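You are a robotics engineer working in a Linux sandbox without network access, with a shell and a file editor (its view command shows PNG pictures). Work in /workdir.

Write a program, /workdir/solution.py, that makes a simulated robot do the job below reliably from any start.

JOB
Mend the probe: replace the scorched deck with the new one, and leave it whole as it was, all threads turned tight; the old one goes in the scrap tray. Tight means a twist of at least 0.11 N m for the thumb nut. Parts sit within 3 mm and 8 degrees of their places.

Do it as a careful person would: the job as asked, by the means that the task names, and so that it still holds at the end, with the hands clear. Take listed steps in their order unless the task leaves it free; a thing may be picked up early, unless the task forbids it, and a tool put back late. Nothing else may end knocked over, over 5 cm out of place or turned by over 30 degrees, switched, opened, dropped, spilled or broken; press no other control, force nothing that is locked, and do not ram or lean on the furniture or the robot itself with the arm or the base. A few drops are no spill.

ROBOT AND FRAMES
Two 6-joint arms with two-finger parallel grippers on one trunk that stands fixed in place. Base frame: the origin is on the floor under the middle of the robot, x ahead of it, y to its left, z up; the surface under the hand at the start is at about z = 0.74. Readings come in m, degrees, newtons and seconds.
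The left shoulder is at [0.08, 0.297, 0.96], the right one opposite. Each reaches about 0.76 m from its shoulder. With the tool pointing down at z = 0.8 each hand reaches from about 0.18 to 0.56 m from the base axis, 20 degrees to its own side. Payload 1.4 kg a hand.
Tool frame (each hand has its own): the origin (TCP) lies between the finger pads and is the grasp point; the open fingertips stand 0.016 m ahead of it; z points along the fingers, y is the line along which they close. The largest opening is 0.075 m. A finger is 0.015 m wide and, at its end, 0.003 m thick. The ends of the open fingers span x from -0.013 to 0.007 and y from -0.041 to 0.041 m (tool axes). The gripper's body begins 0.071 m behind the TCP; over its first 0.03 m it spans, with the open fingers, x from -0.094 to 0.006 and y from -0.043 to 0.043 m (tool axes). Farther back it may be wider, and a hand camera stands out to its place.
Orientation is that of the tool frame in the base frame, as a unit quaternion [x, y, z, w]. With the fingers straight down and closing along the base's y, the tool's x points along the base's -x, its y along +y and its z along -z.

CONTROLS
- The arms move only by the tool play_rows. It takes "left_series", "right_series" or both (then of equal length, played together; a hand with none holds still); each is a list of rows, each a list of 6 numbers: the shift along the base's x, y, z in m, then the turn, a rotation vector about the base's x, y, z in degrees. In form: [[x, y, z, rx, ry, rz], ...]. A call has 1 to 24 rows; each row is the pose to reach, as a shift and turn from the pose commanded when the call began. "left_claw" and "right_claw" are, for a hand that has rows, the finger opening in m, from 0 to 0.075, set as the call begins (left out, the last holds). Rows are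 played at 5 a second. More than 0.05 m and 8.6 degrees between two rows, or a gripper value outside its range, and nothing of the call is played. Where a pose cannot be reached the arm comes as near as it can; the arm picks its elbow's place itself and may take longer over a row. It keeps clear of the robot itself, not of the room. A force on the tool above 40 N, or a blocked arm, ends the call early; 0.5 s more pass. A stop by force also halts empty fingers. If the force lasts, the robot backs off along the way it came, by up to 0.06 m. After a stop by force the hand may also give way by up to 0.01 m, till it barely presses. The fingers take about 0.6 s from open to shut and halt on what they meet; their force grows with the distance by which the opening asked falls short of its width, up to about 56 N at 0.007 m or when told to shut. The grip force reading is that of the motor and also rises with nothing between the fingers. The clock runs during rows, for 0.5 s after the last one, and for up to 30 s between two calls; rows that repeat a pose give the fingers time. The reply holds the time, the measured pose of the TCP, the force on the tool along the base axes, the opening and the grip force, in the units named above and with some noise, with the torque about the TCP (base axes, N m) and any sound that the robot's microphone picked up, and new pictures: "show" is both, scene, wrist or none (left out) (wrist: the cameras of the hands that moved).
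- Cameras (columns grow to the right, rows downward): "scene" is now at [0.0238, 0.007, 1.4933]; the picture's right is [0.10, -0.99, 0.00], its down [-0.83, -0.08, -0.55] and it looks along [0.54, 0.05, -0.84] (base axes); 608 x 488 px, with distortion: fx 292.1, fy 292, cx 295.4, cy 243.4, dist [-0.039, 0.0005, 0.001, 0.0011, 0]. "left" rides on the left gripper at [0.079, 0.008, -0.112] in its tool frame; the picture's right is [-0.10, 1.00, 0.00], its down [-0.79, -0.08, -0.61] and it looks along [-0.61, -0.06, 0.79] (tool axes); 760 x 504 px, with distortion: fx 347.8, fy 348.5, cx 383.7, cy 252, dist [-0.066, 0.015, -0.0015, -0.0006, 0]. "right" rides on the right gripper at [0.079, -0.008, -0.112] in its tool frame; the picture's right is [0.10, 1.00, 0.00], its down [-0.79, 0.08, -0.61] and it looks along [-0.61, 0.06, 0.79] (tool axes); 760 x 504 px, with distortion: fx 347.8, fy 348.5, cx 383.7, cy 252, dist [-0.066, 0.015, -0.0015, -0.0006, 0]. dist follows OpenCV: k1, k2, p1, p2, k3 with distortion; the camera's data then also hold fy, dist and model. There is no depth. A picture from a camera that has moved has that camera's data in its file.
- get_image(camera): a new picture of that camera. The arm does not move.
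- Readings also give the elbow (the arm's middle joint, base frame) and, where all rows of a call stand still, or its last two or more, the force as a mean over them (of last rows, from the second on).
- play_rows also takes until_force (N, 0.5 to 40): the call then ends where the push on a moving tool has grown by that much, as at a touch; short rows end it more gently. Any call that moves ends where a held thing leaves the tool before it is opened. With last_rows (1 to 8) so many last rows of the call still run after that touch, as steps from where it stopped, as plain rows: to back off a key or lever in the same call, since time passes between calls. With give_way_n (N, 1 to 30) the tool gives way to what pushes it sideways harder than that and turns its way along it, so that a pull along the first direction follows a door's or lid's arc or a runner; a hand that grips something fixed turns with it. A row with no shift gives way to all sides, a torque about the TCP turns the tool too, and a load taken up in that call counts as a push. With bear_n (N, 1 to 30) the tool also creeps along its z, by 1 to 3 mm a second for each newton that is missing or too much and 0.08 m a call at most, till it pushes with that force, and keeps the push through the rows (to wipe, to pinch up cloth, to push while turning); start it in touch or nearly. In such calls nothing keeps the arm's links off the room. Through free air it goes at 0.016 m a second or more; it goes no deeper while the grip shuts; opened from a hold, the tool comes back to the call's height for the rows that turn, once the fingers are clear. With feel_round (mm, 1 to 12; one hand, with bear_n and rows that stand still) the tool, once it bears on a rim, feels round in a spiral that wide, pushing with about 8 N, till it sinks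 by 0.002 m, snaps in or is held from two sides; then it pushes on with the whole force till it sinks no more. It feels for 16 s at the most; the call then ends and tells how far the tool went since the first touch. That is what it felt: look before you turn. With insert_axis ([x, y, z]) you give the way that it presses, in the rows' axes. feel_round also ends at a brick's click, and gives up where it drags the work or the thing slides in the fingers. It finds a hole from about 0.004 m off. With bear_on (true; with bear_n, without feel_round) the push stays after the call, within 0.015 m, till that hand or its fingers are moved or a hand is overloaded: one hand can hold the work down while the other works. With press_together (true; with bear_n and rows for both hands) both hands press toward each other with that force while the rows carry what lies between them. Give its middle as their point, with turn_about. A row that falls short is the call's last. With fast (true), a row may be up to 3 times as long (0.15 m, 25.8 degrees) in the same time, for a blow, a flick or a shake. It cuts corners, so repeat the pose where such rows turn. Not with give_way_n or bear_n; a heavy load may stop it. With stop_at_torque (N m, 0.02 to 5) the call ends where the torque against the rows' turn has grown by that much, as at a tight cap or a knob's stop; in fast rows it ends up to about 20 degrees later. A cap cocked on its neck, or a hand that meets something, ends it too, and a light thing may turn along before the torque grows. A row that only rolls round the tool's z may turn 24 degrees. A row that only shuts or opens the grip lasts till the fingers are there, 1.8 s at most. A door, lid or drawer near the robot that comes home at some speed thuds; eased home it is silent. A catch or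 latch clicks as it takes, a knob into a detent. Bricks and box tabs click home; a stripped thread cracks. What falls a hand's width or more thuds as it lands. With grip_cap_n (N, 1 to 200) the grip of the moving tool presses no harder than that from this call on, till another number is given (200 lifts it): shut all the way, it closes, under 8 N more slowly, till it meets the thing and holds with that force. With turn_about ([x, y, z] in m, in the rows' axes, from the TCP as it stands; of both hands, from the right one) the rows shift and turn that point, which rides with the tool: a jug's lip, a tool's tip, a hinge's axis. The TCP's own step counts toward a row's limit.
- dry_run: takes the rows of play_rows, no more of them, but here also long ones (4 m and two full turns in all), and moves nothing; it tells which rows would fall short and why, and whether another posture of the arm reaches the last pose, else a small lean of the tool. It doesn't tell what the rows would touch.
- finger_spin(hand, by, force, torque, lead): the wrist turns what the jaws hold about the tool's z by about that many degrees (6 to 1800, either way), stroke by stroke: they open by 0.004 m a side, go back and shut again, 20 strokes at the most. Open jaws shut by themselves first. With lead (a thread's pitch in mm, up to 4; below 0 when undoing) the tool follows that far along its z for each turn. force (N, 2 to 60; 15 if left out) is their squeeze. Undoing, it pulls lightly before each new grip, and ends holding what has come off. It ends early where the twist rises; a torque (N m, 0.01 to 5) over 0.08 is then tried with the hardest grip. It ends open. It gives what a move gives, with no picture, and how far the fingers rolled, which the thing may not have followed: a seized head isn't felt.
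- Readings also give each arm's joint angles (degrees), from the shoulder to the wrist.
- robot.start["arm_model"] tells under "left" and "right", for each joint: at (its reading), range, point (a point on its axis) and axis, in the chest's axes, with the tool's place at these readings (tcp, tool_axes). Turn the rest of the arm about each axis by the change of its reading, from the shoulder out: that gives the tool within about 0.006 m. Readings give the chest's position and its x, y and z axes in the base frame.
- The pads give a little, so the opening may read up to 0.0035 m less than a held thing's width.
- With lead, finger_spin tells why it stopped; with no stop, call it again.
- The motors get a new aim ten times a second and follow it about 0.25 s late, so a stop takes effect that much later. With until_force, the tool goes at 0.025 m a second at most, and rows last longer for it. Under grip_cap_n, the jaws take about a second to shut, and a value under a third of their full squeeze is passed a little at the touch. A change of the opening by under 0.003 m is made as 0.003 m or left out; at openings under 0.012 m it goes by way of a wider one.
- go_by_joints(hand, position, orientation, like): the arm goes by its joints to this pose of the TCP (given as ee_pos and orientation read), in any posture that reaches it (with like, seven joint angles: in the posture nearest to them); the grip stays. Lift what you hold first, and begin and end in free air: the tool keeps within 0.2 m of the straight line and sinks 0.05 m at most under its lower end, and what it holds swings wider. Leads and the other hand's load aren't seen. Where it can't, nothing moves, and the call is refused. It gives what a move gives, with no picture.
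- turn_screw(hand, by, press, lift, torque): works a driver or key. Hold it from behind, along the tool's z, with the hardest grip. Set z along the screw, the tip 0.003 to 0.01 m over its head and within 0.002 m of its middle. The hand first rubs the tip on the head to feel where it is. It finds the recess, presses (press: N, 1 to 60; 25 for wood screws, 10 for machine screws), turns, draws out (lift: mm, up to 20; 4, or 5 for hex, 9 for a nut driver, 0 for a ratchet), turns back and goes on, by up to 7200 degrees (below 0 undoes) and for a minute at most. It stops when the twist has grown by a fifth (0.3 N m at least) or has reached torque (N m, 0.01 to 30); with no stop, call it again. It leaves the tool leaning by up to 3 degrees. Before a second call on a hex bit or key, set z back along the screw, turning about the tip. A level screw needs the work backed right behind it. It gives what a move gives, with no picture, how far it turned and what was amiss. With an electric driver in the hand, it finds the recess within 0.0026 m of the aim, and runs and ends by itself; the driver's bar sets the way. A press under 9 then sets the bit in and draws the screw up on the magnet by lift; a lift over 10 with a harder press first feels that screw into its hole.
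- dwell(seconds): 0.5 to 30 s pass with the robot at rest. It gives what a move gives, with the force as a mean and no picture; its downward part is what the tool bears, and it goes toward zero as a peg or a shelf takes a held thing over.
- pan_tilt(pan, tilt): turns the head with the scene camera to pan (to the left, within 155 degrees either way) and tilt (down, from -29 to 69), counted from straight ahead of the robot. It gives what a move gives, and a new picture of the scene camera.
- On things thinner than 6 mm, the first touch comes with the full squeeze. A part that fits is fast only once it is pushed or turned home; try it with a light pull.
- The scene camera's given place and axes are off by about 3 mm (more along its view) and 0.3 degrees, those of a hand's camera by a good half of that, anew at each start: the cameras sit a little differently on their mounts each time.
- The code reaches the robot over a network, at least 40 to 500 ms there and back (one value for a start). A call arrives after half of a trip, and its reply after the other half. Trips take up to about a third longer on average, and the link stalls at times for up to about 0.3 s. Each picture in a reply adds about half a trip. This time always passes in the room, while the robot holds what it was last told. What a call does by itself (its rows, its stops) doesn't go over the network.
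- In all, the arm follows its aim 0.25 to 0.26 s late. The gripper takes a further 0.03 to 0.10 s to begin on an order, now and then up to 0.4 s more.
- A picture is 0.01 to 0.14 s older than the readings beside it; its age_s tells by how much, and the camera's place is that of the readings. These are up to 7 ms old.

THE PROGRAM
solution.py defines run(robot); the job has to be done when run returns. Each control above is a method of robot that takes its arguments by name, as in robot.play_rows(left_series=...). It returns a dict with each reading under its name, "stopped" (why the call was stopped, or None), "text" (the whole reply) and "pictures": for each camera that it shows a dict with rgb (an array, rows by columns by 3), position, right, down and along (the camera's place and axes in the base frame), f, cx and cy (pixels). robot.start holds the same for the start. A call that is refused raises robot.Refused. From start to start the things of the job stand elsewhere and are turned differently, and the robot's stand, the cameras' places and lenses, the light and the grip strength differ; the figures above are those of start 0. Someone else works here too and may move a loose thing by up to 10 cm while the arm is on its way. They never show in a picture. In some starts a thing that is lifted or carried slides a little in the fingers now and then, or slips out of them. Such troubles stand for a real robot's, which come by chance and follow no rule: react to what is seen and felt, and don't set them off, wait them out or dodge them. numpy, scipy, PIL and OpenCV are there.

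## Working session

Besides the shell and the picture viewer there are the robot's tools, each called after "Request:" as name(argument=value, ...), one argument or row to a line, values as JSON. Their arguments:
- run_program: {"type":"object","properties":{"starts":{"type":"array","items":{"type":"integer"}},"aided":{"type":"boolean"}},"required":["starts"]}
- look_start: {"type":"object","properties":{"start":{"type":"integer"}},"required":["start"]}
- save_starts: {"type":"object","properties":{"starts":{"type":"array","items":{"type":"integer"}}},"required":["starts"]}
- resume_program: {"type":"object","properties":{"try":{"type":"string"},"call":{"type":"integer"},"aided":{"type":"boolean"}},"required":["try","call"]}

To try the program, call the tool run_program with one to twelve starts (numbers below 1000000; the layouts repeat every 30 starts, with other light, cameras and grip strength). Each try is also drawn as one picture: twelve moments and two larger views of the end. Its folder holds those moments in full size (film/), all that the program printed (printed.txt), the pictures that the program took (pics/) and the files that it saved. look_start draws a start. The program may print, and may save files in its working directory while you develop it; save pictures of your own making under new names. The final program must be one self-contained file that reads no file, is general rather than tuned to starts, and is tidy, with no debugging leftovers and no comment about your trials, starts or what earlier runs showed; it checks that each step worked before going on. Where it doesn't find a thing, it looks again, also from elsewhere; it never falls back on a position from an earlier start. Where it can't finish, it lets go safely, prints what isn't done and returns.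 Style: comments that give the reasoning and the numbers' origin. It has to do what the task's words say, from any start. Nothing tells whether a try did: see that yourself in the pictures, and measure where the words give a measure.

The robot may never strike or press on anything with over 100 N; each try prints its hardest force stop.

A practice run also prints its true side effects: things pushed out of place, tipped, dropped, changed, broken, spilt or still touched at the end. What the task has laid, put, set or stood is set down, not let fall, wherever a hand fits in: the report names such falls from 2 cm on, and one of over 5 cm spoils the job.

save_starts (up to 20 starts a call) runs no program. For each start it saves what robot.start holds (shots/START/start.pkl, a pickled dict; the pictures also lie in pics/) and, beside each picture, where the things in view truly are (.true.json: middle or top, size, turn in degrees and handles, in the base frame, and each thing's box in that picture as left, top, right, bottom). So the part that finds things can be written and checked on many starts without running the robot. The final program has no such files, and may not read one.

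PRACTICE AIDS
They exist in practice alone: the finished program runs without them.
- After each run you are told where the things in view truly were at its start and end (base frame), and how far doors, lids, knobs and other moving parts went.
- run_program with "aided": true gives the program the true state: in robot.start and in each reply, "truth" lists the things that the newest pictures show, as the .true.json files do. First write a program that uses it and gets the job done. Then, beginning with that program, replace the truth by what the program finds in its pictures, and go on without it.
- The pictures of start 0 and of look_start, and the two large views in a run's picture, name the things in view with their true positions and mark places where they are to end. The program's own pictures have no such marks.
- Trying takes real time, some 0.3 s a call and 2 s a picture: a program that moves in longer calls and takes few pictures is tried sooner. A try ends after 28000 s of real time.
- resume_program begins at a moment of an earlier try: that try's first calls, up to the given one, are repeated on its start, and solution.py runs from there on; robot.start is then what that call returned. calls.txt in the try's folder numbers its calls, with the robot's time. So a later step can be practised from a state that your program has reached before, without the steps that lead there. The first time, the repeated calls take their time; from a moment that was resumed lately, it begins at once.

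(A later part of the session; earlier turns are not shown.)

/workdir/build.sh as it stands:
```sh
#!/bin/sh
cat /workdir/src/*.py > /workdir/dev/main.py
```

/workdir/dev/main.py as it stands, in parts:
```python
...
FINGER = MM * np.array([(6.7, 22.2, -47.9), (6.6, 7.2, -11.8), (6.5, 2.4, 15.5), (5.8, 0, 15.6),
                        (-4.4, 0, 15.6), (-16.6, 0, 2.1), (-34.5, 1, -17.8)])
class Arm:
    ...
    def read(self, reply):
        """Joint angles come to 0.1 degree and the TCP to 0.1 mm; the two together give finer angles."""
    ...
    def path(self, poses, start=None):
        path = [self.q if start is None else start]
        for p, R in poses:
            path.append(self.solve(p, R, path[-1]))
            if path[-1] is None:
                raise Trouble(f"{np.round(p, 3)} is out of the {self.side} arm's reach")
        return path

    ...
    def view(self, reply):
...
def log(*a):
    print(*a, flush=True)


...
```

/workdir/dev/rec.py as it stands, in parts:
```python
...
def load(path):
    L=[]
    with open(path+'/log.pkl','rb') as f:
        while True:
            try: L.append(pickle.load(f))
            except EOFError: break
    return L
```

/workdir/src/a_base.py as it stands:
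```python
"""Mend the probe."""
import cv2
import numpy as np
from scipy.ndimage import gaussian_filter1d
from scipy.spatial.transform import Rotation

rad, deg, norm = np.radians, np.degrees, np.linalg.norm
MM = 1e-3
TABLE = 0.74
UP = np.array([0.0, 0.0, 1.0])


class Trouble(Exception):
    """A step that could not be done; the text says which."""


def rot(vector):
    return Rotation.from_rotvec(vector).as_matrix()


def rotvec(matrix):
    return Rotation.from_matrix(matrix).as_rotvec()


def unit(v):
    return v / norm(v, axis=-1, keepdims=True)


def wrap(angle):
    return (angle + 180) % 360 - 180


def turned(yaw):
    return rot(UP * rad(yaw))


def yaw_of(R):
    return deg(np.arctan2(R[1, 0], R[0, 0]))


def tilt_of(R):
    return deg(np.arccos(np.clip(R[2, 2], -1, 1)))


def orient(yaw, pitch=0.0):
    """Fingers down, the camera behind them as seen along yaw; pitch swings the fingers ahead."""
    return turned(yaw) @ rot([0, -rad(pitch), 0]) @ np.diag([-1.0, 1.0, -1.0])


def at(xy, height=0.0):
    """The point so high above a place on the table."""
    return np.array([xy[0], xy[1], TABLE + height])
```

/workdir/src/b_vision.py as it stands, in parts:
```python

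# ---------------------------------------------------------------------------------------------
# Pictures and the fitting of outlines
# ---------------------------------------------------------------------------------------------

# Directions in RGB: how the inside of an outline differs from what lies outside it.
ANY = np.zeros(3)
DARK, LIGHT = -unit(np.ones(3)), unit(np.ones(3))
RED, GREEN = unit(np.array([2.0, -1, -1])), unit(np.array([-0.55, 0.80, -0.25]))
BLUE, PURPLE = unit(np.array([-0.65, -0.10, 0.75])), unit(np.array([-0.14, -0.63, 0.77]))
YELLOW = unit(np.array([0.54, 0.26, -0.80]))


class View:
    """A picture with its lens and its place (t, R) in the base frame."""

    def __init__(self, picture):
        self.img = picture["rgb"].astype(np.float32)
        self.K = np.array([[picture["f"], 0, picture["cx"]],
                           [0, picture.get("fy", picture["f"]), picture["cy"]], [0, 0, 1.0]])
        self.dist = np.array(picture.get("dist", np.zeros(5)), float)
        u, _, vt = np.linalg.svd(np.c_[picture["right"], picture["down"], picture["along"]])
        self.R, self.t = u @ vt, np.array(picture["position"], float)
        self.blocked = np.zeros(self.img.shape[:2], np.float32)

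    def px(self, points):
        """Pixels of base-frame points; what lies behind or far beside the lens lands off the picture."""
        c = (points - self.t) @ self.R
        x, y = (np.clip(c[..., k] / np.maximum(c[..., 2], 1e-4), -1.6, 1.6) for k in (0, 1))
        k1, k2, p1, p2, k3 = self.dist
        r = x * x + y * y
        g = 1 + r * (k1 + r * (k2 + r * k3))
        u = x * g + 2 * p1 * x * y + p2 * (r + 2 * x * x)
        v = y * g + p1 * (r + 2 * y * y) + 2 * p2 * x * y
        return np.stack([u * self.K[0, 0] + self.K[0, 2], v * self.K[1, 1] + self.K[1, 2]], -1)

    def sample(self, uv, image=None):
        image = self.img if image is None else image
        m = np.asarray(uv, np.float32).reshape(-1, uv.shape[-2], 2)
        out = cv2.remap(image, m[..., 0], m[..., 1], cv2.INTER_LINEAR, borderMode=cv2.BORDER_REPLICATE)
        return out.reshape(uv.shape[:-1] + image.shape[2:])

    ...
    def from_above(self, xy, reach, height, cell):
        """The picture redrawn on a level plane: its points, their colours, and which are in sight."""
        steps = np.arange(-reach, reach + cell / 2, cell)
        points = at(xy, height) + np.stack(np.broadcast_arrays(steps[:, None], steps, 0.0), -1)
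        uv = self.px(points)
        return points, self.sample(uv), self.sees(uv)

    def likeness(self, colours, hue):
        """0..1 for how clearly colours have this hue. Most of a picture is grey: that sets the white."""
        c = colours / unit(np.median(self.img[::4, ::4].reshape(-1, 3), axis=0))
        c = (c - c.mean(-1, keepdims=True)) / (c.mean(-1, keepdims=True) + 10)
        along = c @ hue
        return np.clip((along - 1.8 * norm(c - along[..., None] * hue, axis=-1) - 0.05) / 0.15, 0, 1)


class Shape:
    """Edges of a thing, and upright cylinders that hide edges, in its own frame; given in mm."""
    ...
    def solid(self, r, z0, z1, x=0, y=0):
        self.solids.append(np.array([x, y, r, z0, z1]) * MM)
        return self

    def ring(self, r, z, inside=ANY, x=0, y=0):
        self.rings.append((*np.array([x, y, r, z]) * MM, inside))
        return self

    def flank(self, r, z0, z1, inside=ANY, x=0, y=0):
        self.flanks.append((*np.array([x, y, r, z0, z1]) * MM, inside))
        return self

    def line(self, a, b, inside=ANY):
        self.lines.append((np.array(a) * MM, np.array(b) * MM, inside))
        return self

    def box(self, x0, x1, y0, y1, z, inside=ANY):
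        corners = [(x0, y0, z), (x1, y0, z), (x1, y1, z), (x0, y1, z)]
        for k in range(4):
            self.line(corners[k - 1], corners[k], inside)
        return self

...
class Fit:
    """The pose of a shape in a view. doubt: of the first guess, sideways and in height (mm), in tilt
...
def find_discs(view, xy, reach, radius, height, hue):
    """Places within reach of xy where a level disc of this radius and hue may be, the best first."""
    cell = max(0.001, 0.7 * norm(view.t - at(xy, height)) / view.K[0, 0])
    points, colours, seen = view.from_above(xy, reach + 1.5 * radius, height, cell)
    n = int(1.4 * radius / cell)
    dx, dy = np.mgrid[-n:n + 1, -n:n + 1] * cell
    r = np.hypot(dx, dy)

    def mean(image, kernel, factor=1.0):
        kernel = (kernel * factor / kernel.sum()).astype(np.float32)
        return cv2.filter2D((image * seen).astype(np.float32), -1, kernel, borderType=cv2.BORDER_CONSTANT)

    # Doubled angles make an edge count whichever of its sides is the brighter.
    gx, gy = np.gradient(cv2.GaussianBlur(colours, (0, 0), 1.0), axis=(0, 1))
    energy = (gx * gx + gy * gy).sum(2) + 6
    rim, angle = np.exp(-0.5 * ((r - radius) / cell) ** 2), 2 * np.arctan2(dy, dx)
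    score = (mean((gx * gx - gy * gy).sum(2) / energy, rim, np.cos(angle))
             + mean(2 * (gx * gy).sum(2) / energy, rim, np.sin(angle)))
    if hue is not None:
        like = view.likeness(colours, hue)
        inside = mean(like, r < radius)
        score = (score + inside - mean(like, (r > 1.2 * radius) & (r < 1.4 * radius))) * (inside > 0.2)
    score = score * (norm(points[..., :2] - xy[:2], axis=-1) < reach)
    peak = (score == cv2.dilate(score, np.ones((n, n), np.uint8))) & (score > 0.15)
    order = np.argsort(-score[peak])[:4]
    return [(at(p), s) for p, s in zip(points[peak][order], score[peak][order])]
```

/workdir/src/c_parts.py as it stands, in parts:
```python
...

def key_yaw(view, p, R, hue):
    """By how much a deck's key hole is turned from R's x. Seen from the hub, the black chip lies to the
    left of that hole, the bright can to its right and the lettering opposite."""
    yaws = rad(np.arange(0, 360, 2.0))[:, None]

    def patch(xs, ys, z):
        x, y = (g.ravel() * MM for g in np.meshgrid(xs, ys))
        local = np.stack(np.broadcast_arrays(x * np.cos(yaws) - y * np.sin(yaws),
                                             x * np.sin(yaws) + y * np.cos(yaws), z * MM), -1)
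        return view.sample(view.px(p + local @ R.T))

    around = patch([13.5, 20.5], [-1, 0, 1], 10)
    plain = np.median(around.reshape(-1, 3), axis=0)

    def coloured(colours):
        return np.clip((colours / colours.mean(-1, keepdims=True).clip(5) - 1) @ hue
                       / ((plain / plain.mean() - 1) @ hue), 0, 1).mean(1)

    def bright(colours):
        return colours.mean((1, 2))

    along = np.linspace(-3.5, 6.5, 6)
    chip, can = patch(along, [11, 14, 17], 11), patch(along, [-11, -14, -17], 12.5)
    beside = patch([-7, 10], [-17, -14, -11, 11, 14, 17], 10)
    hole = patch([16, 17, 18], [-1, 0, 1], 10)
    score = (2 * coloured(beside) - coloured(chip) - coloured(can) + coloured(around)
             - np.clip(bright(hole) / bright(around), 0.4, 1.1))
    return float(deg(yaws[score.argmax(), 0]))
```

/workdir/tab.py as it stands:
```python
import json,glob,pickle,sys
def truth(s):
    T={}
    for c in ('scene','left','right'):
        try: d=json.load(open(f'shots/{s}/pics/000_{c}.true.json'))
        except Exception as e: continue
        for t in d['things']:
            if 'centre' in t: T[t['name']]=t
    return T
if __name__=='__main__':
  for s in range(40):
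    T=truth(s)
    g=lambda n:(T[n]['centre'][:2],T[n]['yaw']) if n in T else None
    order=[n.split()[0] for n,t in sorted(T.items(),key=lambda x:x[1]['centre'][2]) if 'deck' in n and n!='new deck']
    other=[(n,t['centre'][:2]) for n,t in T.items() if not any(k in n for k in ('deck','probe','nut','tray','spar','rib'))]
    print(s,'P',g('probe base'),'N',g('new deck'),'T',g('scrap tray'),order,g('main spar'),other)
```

View /workdir/pics/a.png

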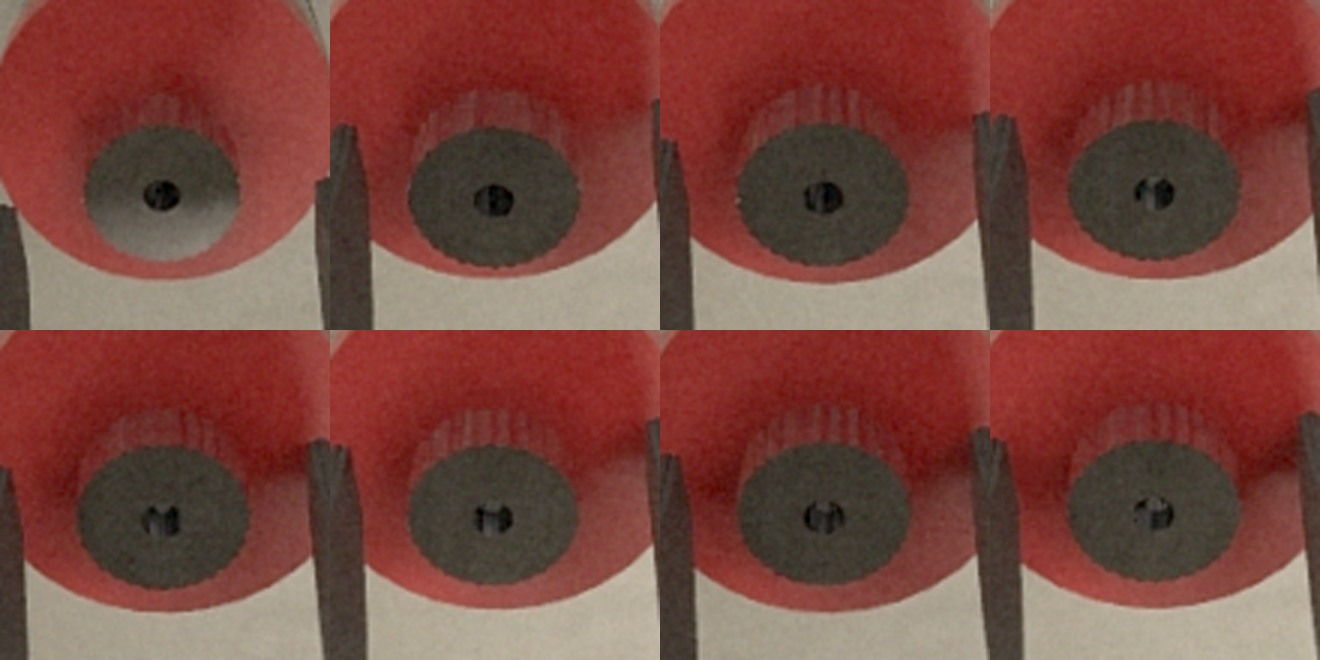

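```bash
cd /workdir && cp -r src dev/src_old && python3 - <<'EOF'
s=open('src/a_base.py').read()
s=s.replace('''def tilt_of(R):''','''def heading_of(R):
    """The yaw of a hand, by the line along which its fingers close."""
    return deg(np.arctan2(-R[0, 1], R[1, 1]))


def tilt_of(R):''')
s=s.replace('''    return np.array([xy[0], xy[1], TABLE + height])
''','''    return np.array([xy[0], xy[1], TABLE + height])


def apart(a, b):
    return norm(a[..., :2] - b[..., :2], axis=-1)


def lattice(*axes):
    return np.stack(np.meshgrid(*axes), -1).reshape(-1, len(axes)).astype(float)


def cheapest(options, surcharge):
    """The best of (cost, *choice), or None. The surcharge is slow to work out, so it is asked only
    of choices that can still win; it is infinite for those that are ruled out."""
    best, least = None, np.inf
    for cost, *choice in sorted(options, key=lambda option: option[0]):
        if cost >= least - 0.1:
            break
        total = cost + surcharge(*choice)
        if total < least:
            best, least = (total, *choice), total
    return best
''')
open('src/a_base.py','w').write(s)

s=open('src/b_vision.py').read()
s=s.replace('''    score = score * (norm(points[..., :2] - xy[:2], axis=-1) < reach)
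''','''    score = score * (apart(points, xy) < reach)
''')
s=s.replace('''    order = np.argsort(-score[peak])[:4]
    return [(at(p), s) for p, s in zip(points[peak][order], score[peak][order])]
''','''    return [at(p) for p in points[peak][np.argsort(-score[peak])]]


class Table:
    """Where the scene camera sees bare table: smooth, and of the tint that most of it has."""
    CELL = 0.005

    def __init__(self, view):
        self.points, colours, seen = view.from_above(AHEAD, 0.7, 0.0, self.CELL)
        colours = cv2.GaussianBlur(colours, (0, 0), 0.8)
        grey = colours.mean(-1) + 1
        tint = colours / grey[..., None]
        middle = (np.abs(self.points[..., :2] - AHEAD) < [0.13, 0.3]).all(-1)
        # Shadows dim the table by up to 40 %, but softly: under 4 % from cell to cell.
        bare = (seen & (norm(tint - np.median(tint[middle], axis=0), axis=-1) < 0.09)
                & (grey > 0.5 * np.median(grey[middle])) & (norm(np.gradient(np.log(grey)), axis=0) < 0.045))
        labels = cv2.connectedComponents(bare.astype(np.uint8), connectivity=4)[1]
        bare = (labels == np.bincount(labels[middle & bare], minlength=1).argmax()).astype(np.uint8)
        self.map = self.CELL * (cv2.distanceTransform(bare, cv2.DIST_L2, 5)
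                                - cv2.distanceTransform(1 - bare, cv2.DIST_L2, 5))

    def room(self, p):
        """How far the table is bare around a place; below zero, how far it is to bare table."""
        cells = np.round((p[..., :2] - self.points[0, 0, :2]) / self.CELL).astype(int).clip(0, len(self.map) - 1)
        return self.map[cells[..., 0], cells[..., 1]]

    def spots(self, radius):
        points = self.points[::3, ::3].reshape(-1, 3)
        return points[self.room(points) > radius]
''')
open('src/b_vision.py','w').write(s)
s=open('src/a_base.py').read()
s=s.replace('''UP = np.array([0.0, 0.0, 1.0])
''','''UP = np.array([0.0, 0.0, 1.0])
AHEAD = np.array([0.48, 0.0])  # the middle of what both hands reach
''')
open('src/a_base.py','w').write(s)

s=open('src/c_parts.py').read()
head,tail=s.split('def key_yaw')
head='''
# ---------------------------------------------------------------------------------------------
# The things of the job. Sizes are measured on close pictures of them; a thing's origin is the
# middle of its underside, and a deck's x points at its key hole.
# ---------------------------------------------------------------------------------------------

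BASE_TOP, KEY_TOP, ROD_TOP = 0.030, 0.094, 0.124  # above the table
KEY_ARM = 17  # mm from the rod to the key rod


class Part:
    """In mm: radius and face of its disc, its whole height, its underside's height in the probe, and
    the height over its underside at which the fingertips hold it. squeeze in N; pitch of the hand
    that takes it off the probe or puts it on."""

    def __init__(self, name, hue, radius, face, top, seat, grip, squeeze, pitch=0):
        self.name, self.hue, self.squeeze, self.pitch = name, hue, squeeze, pitch
        self.radius, self.face, self.top, self.seat, self.grip = np.array([radius, face, top, seat, grip]) * MM
        self.width, self.keyed = 2 * self.radius, name.endswith("deck")
        self.p, self.R = None, np.eye(3)

    @property
    def opening(self):
        return min(self.width + 0.02, 0.075)

    def draw(self, shape, z=0.0, marks=True):
        """Add the part's edges to a shape, its underside z mm up."""
        r, face = self.radius / MM, z + self.face / MM
        if self.name == "shell":
            return shape.ring(r, face).ring(26, face).ring(r, z).flank(r, z, face)
        shape.solid(r, z, face).ring(r, face).ring(r, z).flank(r, z, face)
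        if self.keyed:
            shape.solid(6, face, z + 18).ring(6, z + 18)
            if marks:
                shape.ring(2.1, face, DARK, x=KEY_ARM).box(-4.2, 7.8, 9.4, 18.4, face + 1.4)
        elif marks:
            shape.ring(2.8, face, DARK)
        return shape

    def shape(self, marks=True):
        return self.draw(Shape(), marks=marks or not self.keyed)

    def candidates(self, view, xy, reach, floor=0.0):
        return [(p + floor * UP, np.eye(3)) for p in
                find_discs(view, xy, reach, self.radius, floor + self.face, self.hue)]

    def hull(self):
        a = np.linspace(0, 2 * np.pi, 24)
        rims = [np.c_[self.radius * np.cos(a), self.radius * np.sin(a), 0 * a + z] for z in (0, self.face)]
        return self.p + np.vstack(rims) @ self.R.T

    def gap(self, points):
        """How far these points are from the part."""
        return np.hypot(np.maximum(apart(points, self.p) - self.radius, 0),
                        np.maximum(points[..., 2] - self.p[2] - self.top, 0))


class Probe(Part):
    """The base with the parts that are on it. It is carried by the nut."""

    def __init__(self, decks, shell, lid, nut):
        super().__init__("probe", RED, 29, 112, 131, 0, 117, 200)
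        self.stack, self.shell, self.lid, self.width = [*decks, shell, lid, nut], shell, lid, nut.width

    def shape(self, marks=True):
        shape = Shape().solid(29, 0, 30).ring(29, 0, DARK).flank(29, 0, 30, DARK)
        if self.lid in self.stack:
            return self.lid.draw(shape.solid(29, 30, 102), 102, marks=False)
        if self.shell in self.stack:
            return shape.solid(29, 30, 84).ring(25, 94).ring(6, 102).flank(2.5, 102, 120)
        for deck in self.stack:
            deck.draw(shape, deck.seat / MM, marks=False)
        return shape.ring(29, 30).flank(2.5, 30 + 18 * len(self.stack), 120)

    def candidates(self, view, xy, reach, floor=0.0):
        discs = [(part.radius, part.seat + part.face, part.hue) for part in self.stack if part.hue is not None]
        radius, face, hue = discs[-1] if discs else (self.radius, BASE_TOP, None)
        return [(p, np.eye(3)) for p in find_discs(view, xy, reach, radius, face, hue)]


class Tray:
    name, keyed, radius, top, floor = "scrap tray", False, 0.05, 0.025, 0.004
    HALF = np.array([0.065, 0.05])  # outside; the walls are 4 mm thick

    def __init__(self):
        self.p, self.R = None, np.eye(3)

    def shape(self, marks=True):
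        return Shape().box(-65, 65, -50, 50, 25, RED).box(-61, 61, -46, 46, 25).box(-65, 65, -50, 50, 0, RED)

    def candidates(self, view, xy, reach, floor=0.0):
        """The pose at which its rectangle covers the most red, with the least red around it."""
        cell = 0.004
        points, colours, seen = view.from_above(xy, reach + 0.1, 0.015, cell)
        red = ((view.likeness(colours, RED) - 0.5) * seen).astype(np.float32)
        offsets = np.moveaxis(np.mgrid[-26:27, -26:27], 0, -1) * cell
        best = []
        for yaw in range(0, 180, 6):
            beyond = (np.abs(offsets @ turned(yaw)[:2, :2]) - self.HALF).max(-1)
            inside, frame = beyond < 0, (beyond > 0.004) & (beyond < 0.02)
            kernel = (inside / inside.sum() - 0.5 * frame / frame.sum()).astype(np.float32)
            score = cv2.filter2D(red, -1, kernel, borderType=cv2.BORDER_CONSTANT) * (apart(points, xy) < reach)
            best.append((score.max(), at(points.reshape(-1, 3)[score.argmax()]), turned(yaw)))
        score, p, R = max(best, key=lambda found: found[0])
        return [(p, R)] * (score > 0.3)

    def hull(self):
        return self.p + lattice([-1, 1], [-1, 1], [0, 1]) * np.r_[self.HALF, self.top] @ self.R.T

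    def gap(self, points):
        """How far these points are from the walls."""
        local = (points - self.p) @ self.R
        beyond = np.abs(local[..., :2]) - self.HALF
        aside = norm(np.maximum(beyond, 0), axis=-1) + np.maximum(-beyond.max(-1) - 0.004, 0)
        return np.hypot(aside, np.maximum(local[..., 2] - self.top, 0))


'''
open('src/c_parts.py','w').write(head+'def key_yaw'+tail)
EOF
./build.sh; cat > /tmp/t.py <<'EOF'
import sys,time; sys.path.insert(0,'/workdir/dev');sys.path.insert(0,'/workdir')
from dv import *
from tab import truth
ims=[]
lid=Part("lid", RED, 29, 10, 10, 102, 2.5, 30);nut=Part("nut", None, 11.7, 14, 14, 117, 1.5, 30);new=Part("new deck", GREEN, 25, 10, 18, 30, 2, 30)
P=Probe([],Part("shell", None, 29, 72, 72, 30, 50, 15),lid,nut)
for s in range(40):
    st=pickle.load(open(f'/workdir/shots/{s}/start.pkl','rb'));v=View(st['pictures']['scene']);T=truth(s);t0=time.time()
    tb=Table(v);out=[]
    for th,n in ((P,'probe base'),(new,'new deck'),(Tray(),'scrap tray')):
        c=[(p,R) for p,R in th.candidates(v,AHEAD,.55) if -th.radius-.04<tb.room(p)<.005]
        o=[]
        for p,R in c[:3]:
            f=Fit(v,th.shape(False),p,R,(5,3,.3,5),(4,))
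            o.append('%3.0f g%.2f'%(apart(f.p,np.array(T[n]['centre']))*1e3 if n in T else -1,f.good))
        out.append('%-22s'%' '.join(o))
    class R0: start=st
    g=[]
    for side in ('left','right'):
        A=Arm(R0,side);w=A.view(st);w.blocked[:]=0;shape=Shape()
        for sign in (1,-1):
            corners=(FINGER+[0,A.opening/2,0])*[1,sign,1]/MM
            for a,b in zip(corners,corners[1:]): shape.line(*(a,b)[::sign],DARK)
        f=Fit(w,shape,A.p,A.R,(3,3,.01,.01),(16,5));g.append('%.2f'%f.good)
    print(s,'|'.join(out),g,'%.1f'%(time.time()-t0))
    if s in (0,2,5,9,13,16,18,22,23,27,31,35):
        _,C,S=v.from_above(AHEAD,.7,0,.005);C=C*S[...,None];C[tb.map>0]=C[tb.map>0]*[.5,1.2,.5];ims.append(np.clip(C,0,255).astype(np.uint8)[::-1,::-1][30:-50])
cv2.imwrite('/workdir/pics/a.png',np.vstack([np.hstack(ims[i:i+4]) for i in (0,4,8)])[...,::-1])
A=Arm(R0,'left');print(np.cross(A.p0-A.points[5],A.axes[5]),A.axes[5]@A.R0)
EOF
python3 /tmp/t.py
```

```text
Traceback (most recent call last):
  File "/tmp/t.py", line 11, in <module>
    c=[(p,R) for p,R in th.candidates(v,AHEAD,.55) if -th.radius-.04<tb.room(p)<.005]
                        ~~~~~~~~~~~~~^^^^^^^^^^^^^
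  File "/workdir/dev/main.py", line 445, in candidates
    return [(p, R)] * (score > 0.3)
           ~~~~~~~~~^~~~~~~~~~~~~~~
TypeError: can't multiply sequence by non-int of type 'numpy.bool'
```

View /workdir/pics/a.png

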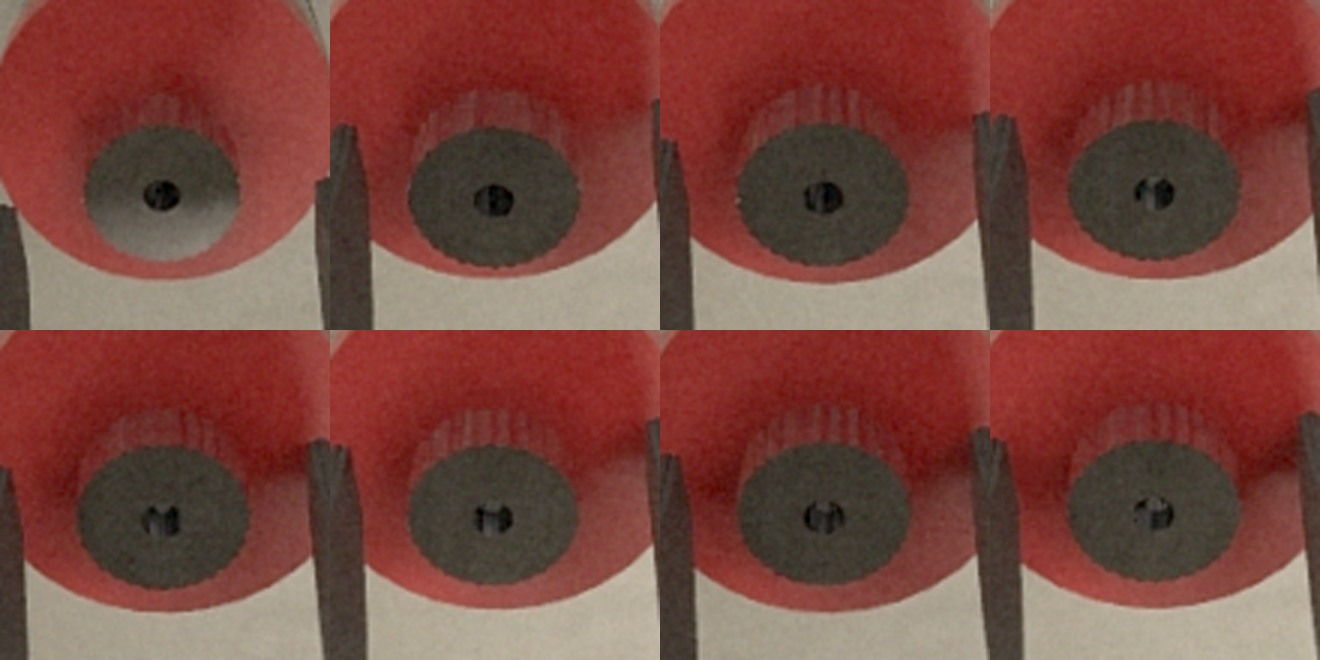

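```bash
cd /workdir && sed -i 's/return \[(p, R)\] \* (score > 0.3)/return [(p, R)] if score > 0.3 else []/' src/c_parts.py && ./build.sh && python3 /tmp/t.py
```

```text
0   6 g0.93 236 g0.22 155 g0.44| 15 g0.43             |                       ['0.89', '0.81'] 0.6
1   6 g0.91 182 g0.27 147 g0.37|  5 g0.81             |                       ['0.95', '0.98'] 0.7
2   9 g0.90 206 g0.28 224 g0.36| 12 g0.67             | -1 g0.57              ['0.98', '1.00'] 0.6
3   5 g0.91 288 g0.38 307 g0.29|  5 g0.57             |                       ['0.94', '0.96'] 0.6
4   4 g0.89 261 g0.29 137 g0.41|  8 g0.56             |                       ['0.98', '1.00'] 0.7
5   2 g0.91 250 g0.36   |  1 g0.72             |                       ['0.99', '0.99'] 0.6
6   1 g0.91             |  1 g0.69             |                       ['0.98', '0.99'] 0.7
7   2 g0.89             |  2 g0.75             |                       ['0.98', '0.94'] 0.8
8   4 g0.91 127 g0.29 172 g0.20|  3 g0.80             | 16 g0.17              ['0.98', '0.99'] 0.6
9   3 g0.93             |  4 g0.59             |                       ['0.97', '0.98'] 0.7
10   4 g0.95             |  4 g0.82             |                       ['1.00', '1.00'] 0.7
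11   6 g0.93 186 g0.30 177 g0.30|  6 g0.81             |                       ['0.92', '0.98'] 0.6
12 181 g0.37   5 g0.78   |  5 g0.88             |                       ['0.94', '0.96'] 0.7
13  13 g0.92 343 g0.38 193 g0.27|  7 g0.45  25 g0.41   |                       ['0.78', '0.92'] 0.6
14   2 g0.92 117 g0.42 202 g0.36|  1 g0.84             |                       ['0.97', '0.98'] 0.7
15   7 g0.93 169 g0.42 156 g0.27|  7 g0.79             |                       ['0.99', '0.96'] 0.6
16   7 g0.66 238 g0.42 166 g0.30|  5 g0.82             |  7 g0.62              ['0.99', '0.93'] 0.7
17   4 g0.86             |  4 g0.51             |                       ['0.99', '0.92'] 0.6
18   0 g0.89 156 g0.31 128 g0.22|                      | 16 g0.29              ['0.91', '1.00'] 0.6
19   4 g0.91 418 g0.34   |  5 g0.82             |                       ['0.98', '1.00'] 0.6
20   4 g0.89 176 g0.37   |                      |                       ['0.99', '1.00'] 0.6
21   5 g0.91             |  5 g0.70             |                       ['0.93', '0.97'] 0.6
22   2 g0.88 236 g0.48   |                      |                       ['0.96', '1.00'] 0.6
23   4 g0.89 135 g0.32 122 g0.32|  5 g0.92             |  3 g0.55              ['1.00', '1.00'] 0.7
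24   6 g0.92 126 g0.36 322 g0.41|  5 g0.92             |  3 g0.44              ['1.00', '1.00'] 0.8
25   7 g0.85 186 g0.44   |  7 g0.80             |                       ['0.98', '1.00'] 0.7
26   4 g0.89 279 g0.39   |  4 g0.85             |                       ['0.98', '1.00'] 0.7
27   2 g0.90 308 g0.31 288 g0.27|                      |  3 g0.40              ['1.00', '1.00'] 0.7
28   1 g0.92  43 g0.33   |  2 g0.86             |                       ['0.97', '1.00'] 0.7
29   3 g0.90 318 g0.40 266 g0.46|  2 g0.88             |                       ['0.97', '0.99'] 0.7
30   3 g0.93 155 g0.37 214 g0.32|                      |  3 g0.49              ['0.99', '0.97'] 0.7
31  14 g0.92             | 14 g0.86             |                       ['0.98', '0.97'] 0.7
32   3 g0.90 371 g0.38 396 g0.38|  3 g0.69             | -1 g0.56              ['0.97', '1.00'] 0.6
33   6 g0.89 297 g0.27 315 g0.28|  4 g0.67             |                       ['0.88', '0.96'] 0.6
34   3 g0.91 346 g0.32 181 g0.32|                      |  4 g0.57              ['0.99', '0.99'] 0.7
35   7 g0.84             | 10 g0.60             |                       ['1.00', '1.00'] 0.7
36   2 g0.92 104 g0.36   |  2 g0.71             |                       ['0.98', '0.99'] 0.6
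37   6 g0.90             |  4 g0.86             |                       ['0.93', '0.97'] 0.6
38   1 g0.95 129 g0.23 175 g0.22|  3 g0.76             |  1 g0.56              ['0.98', '0.98'] 0.6
39   7 g0.92 158 g0.35 156 g0.38|  8 g0.78             |                       ['0.97', '0.98'] 0.7
[-0.    0.04  0.  ] [ 0.  0. -1.]
```

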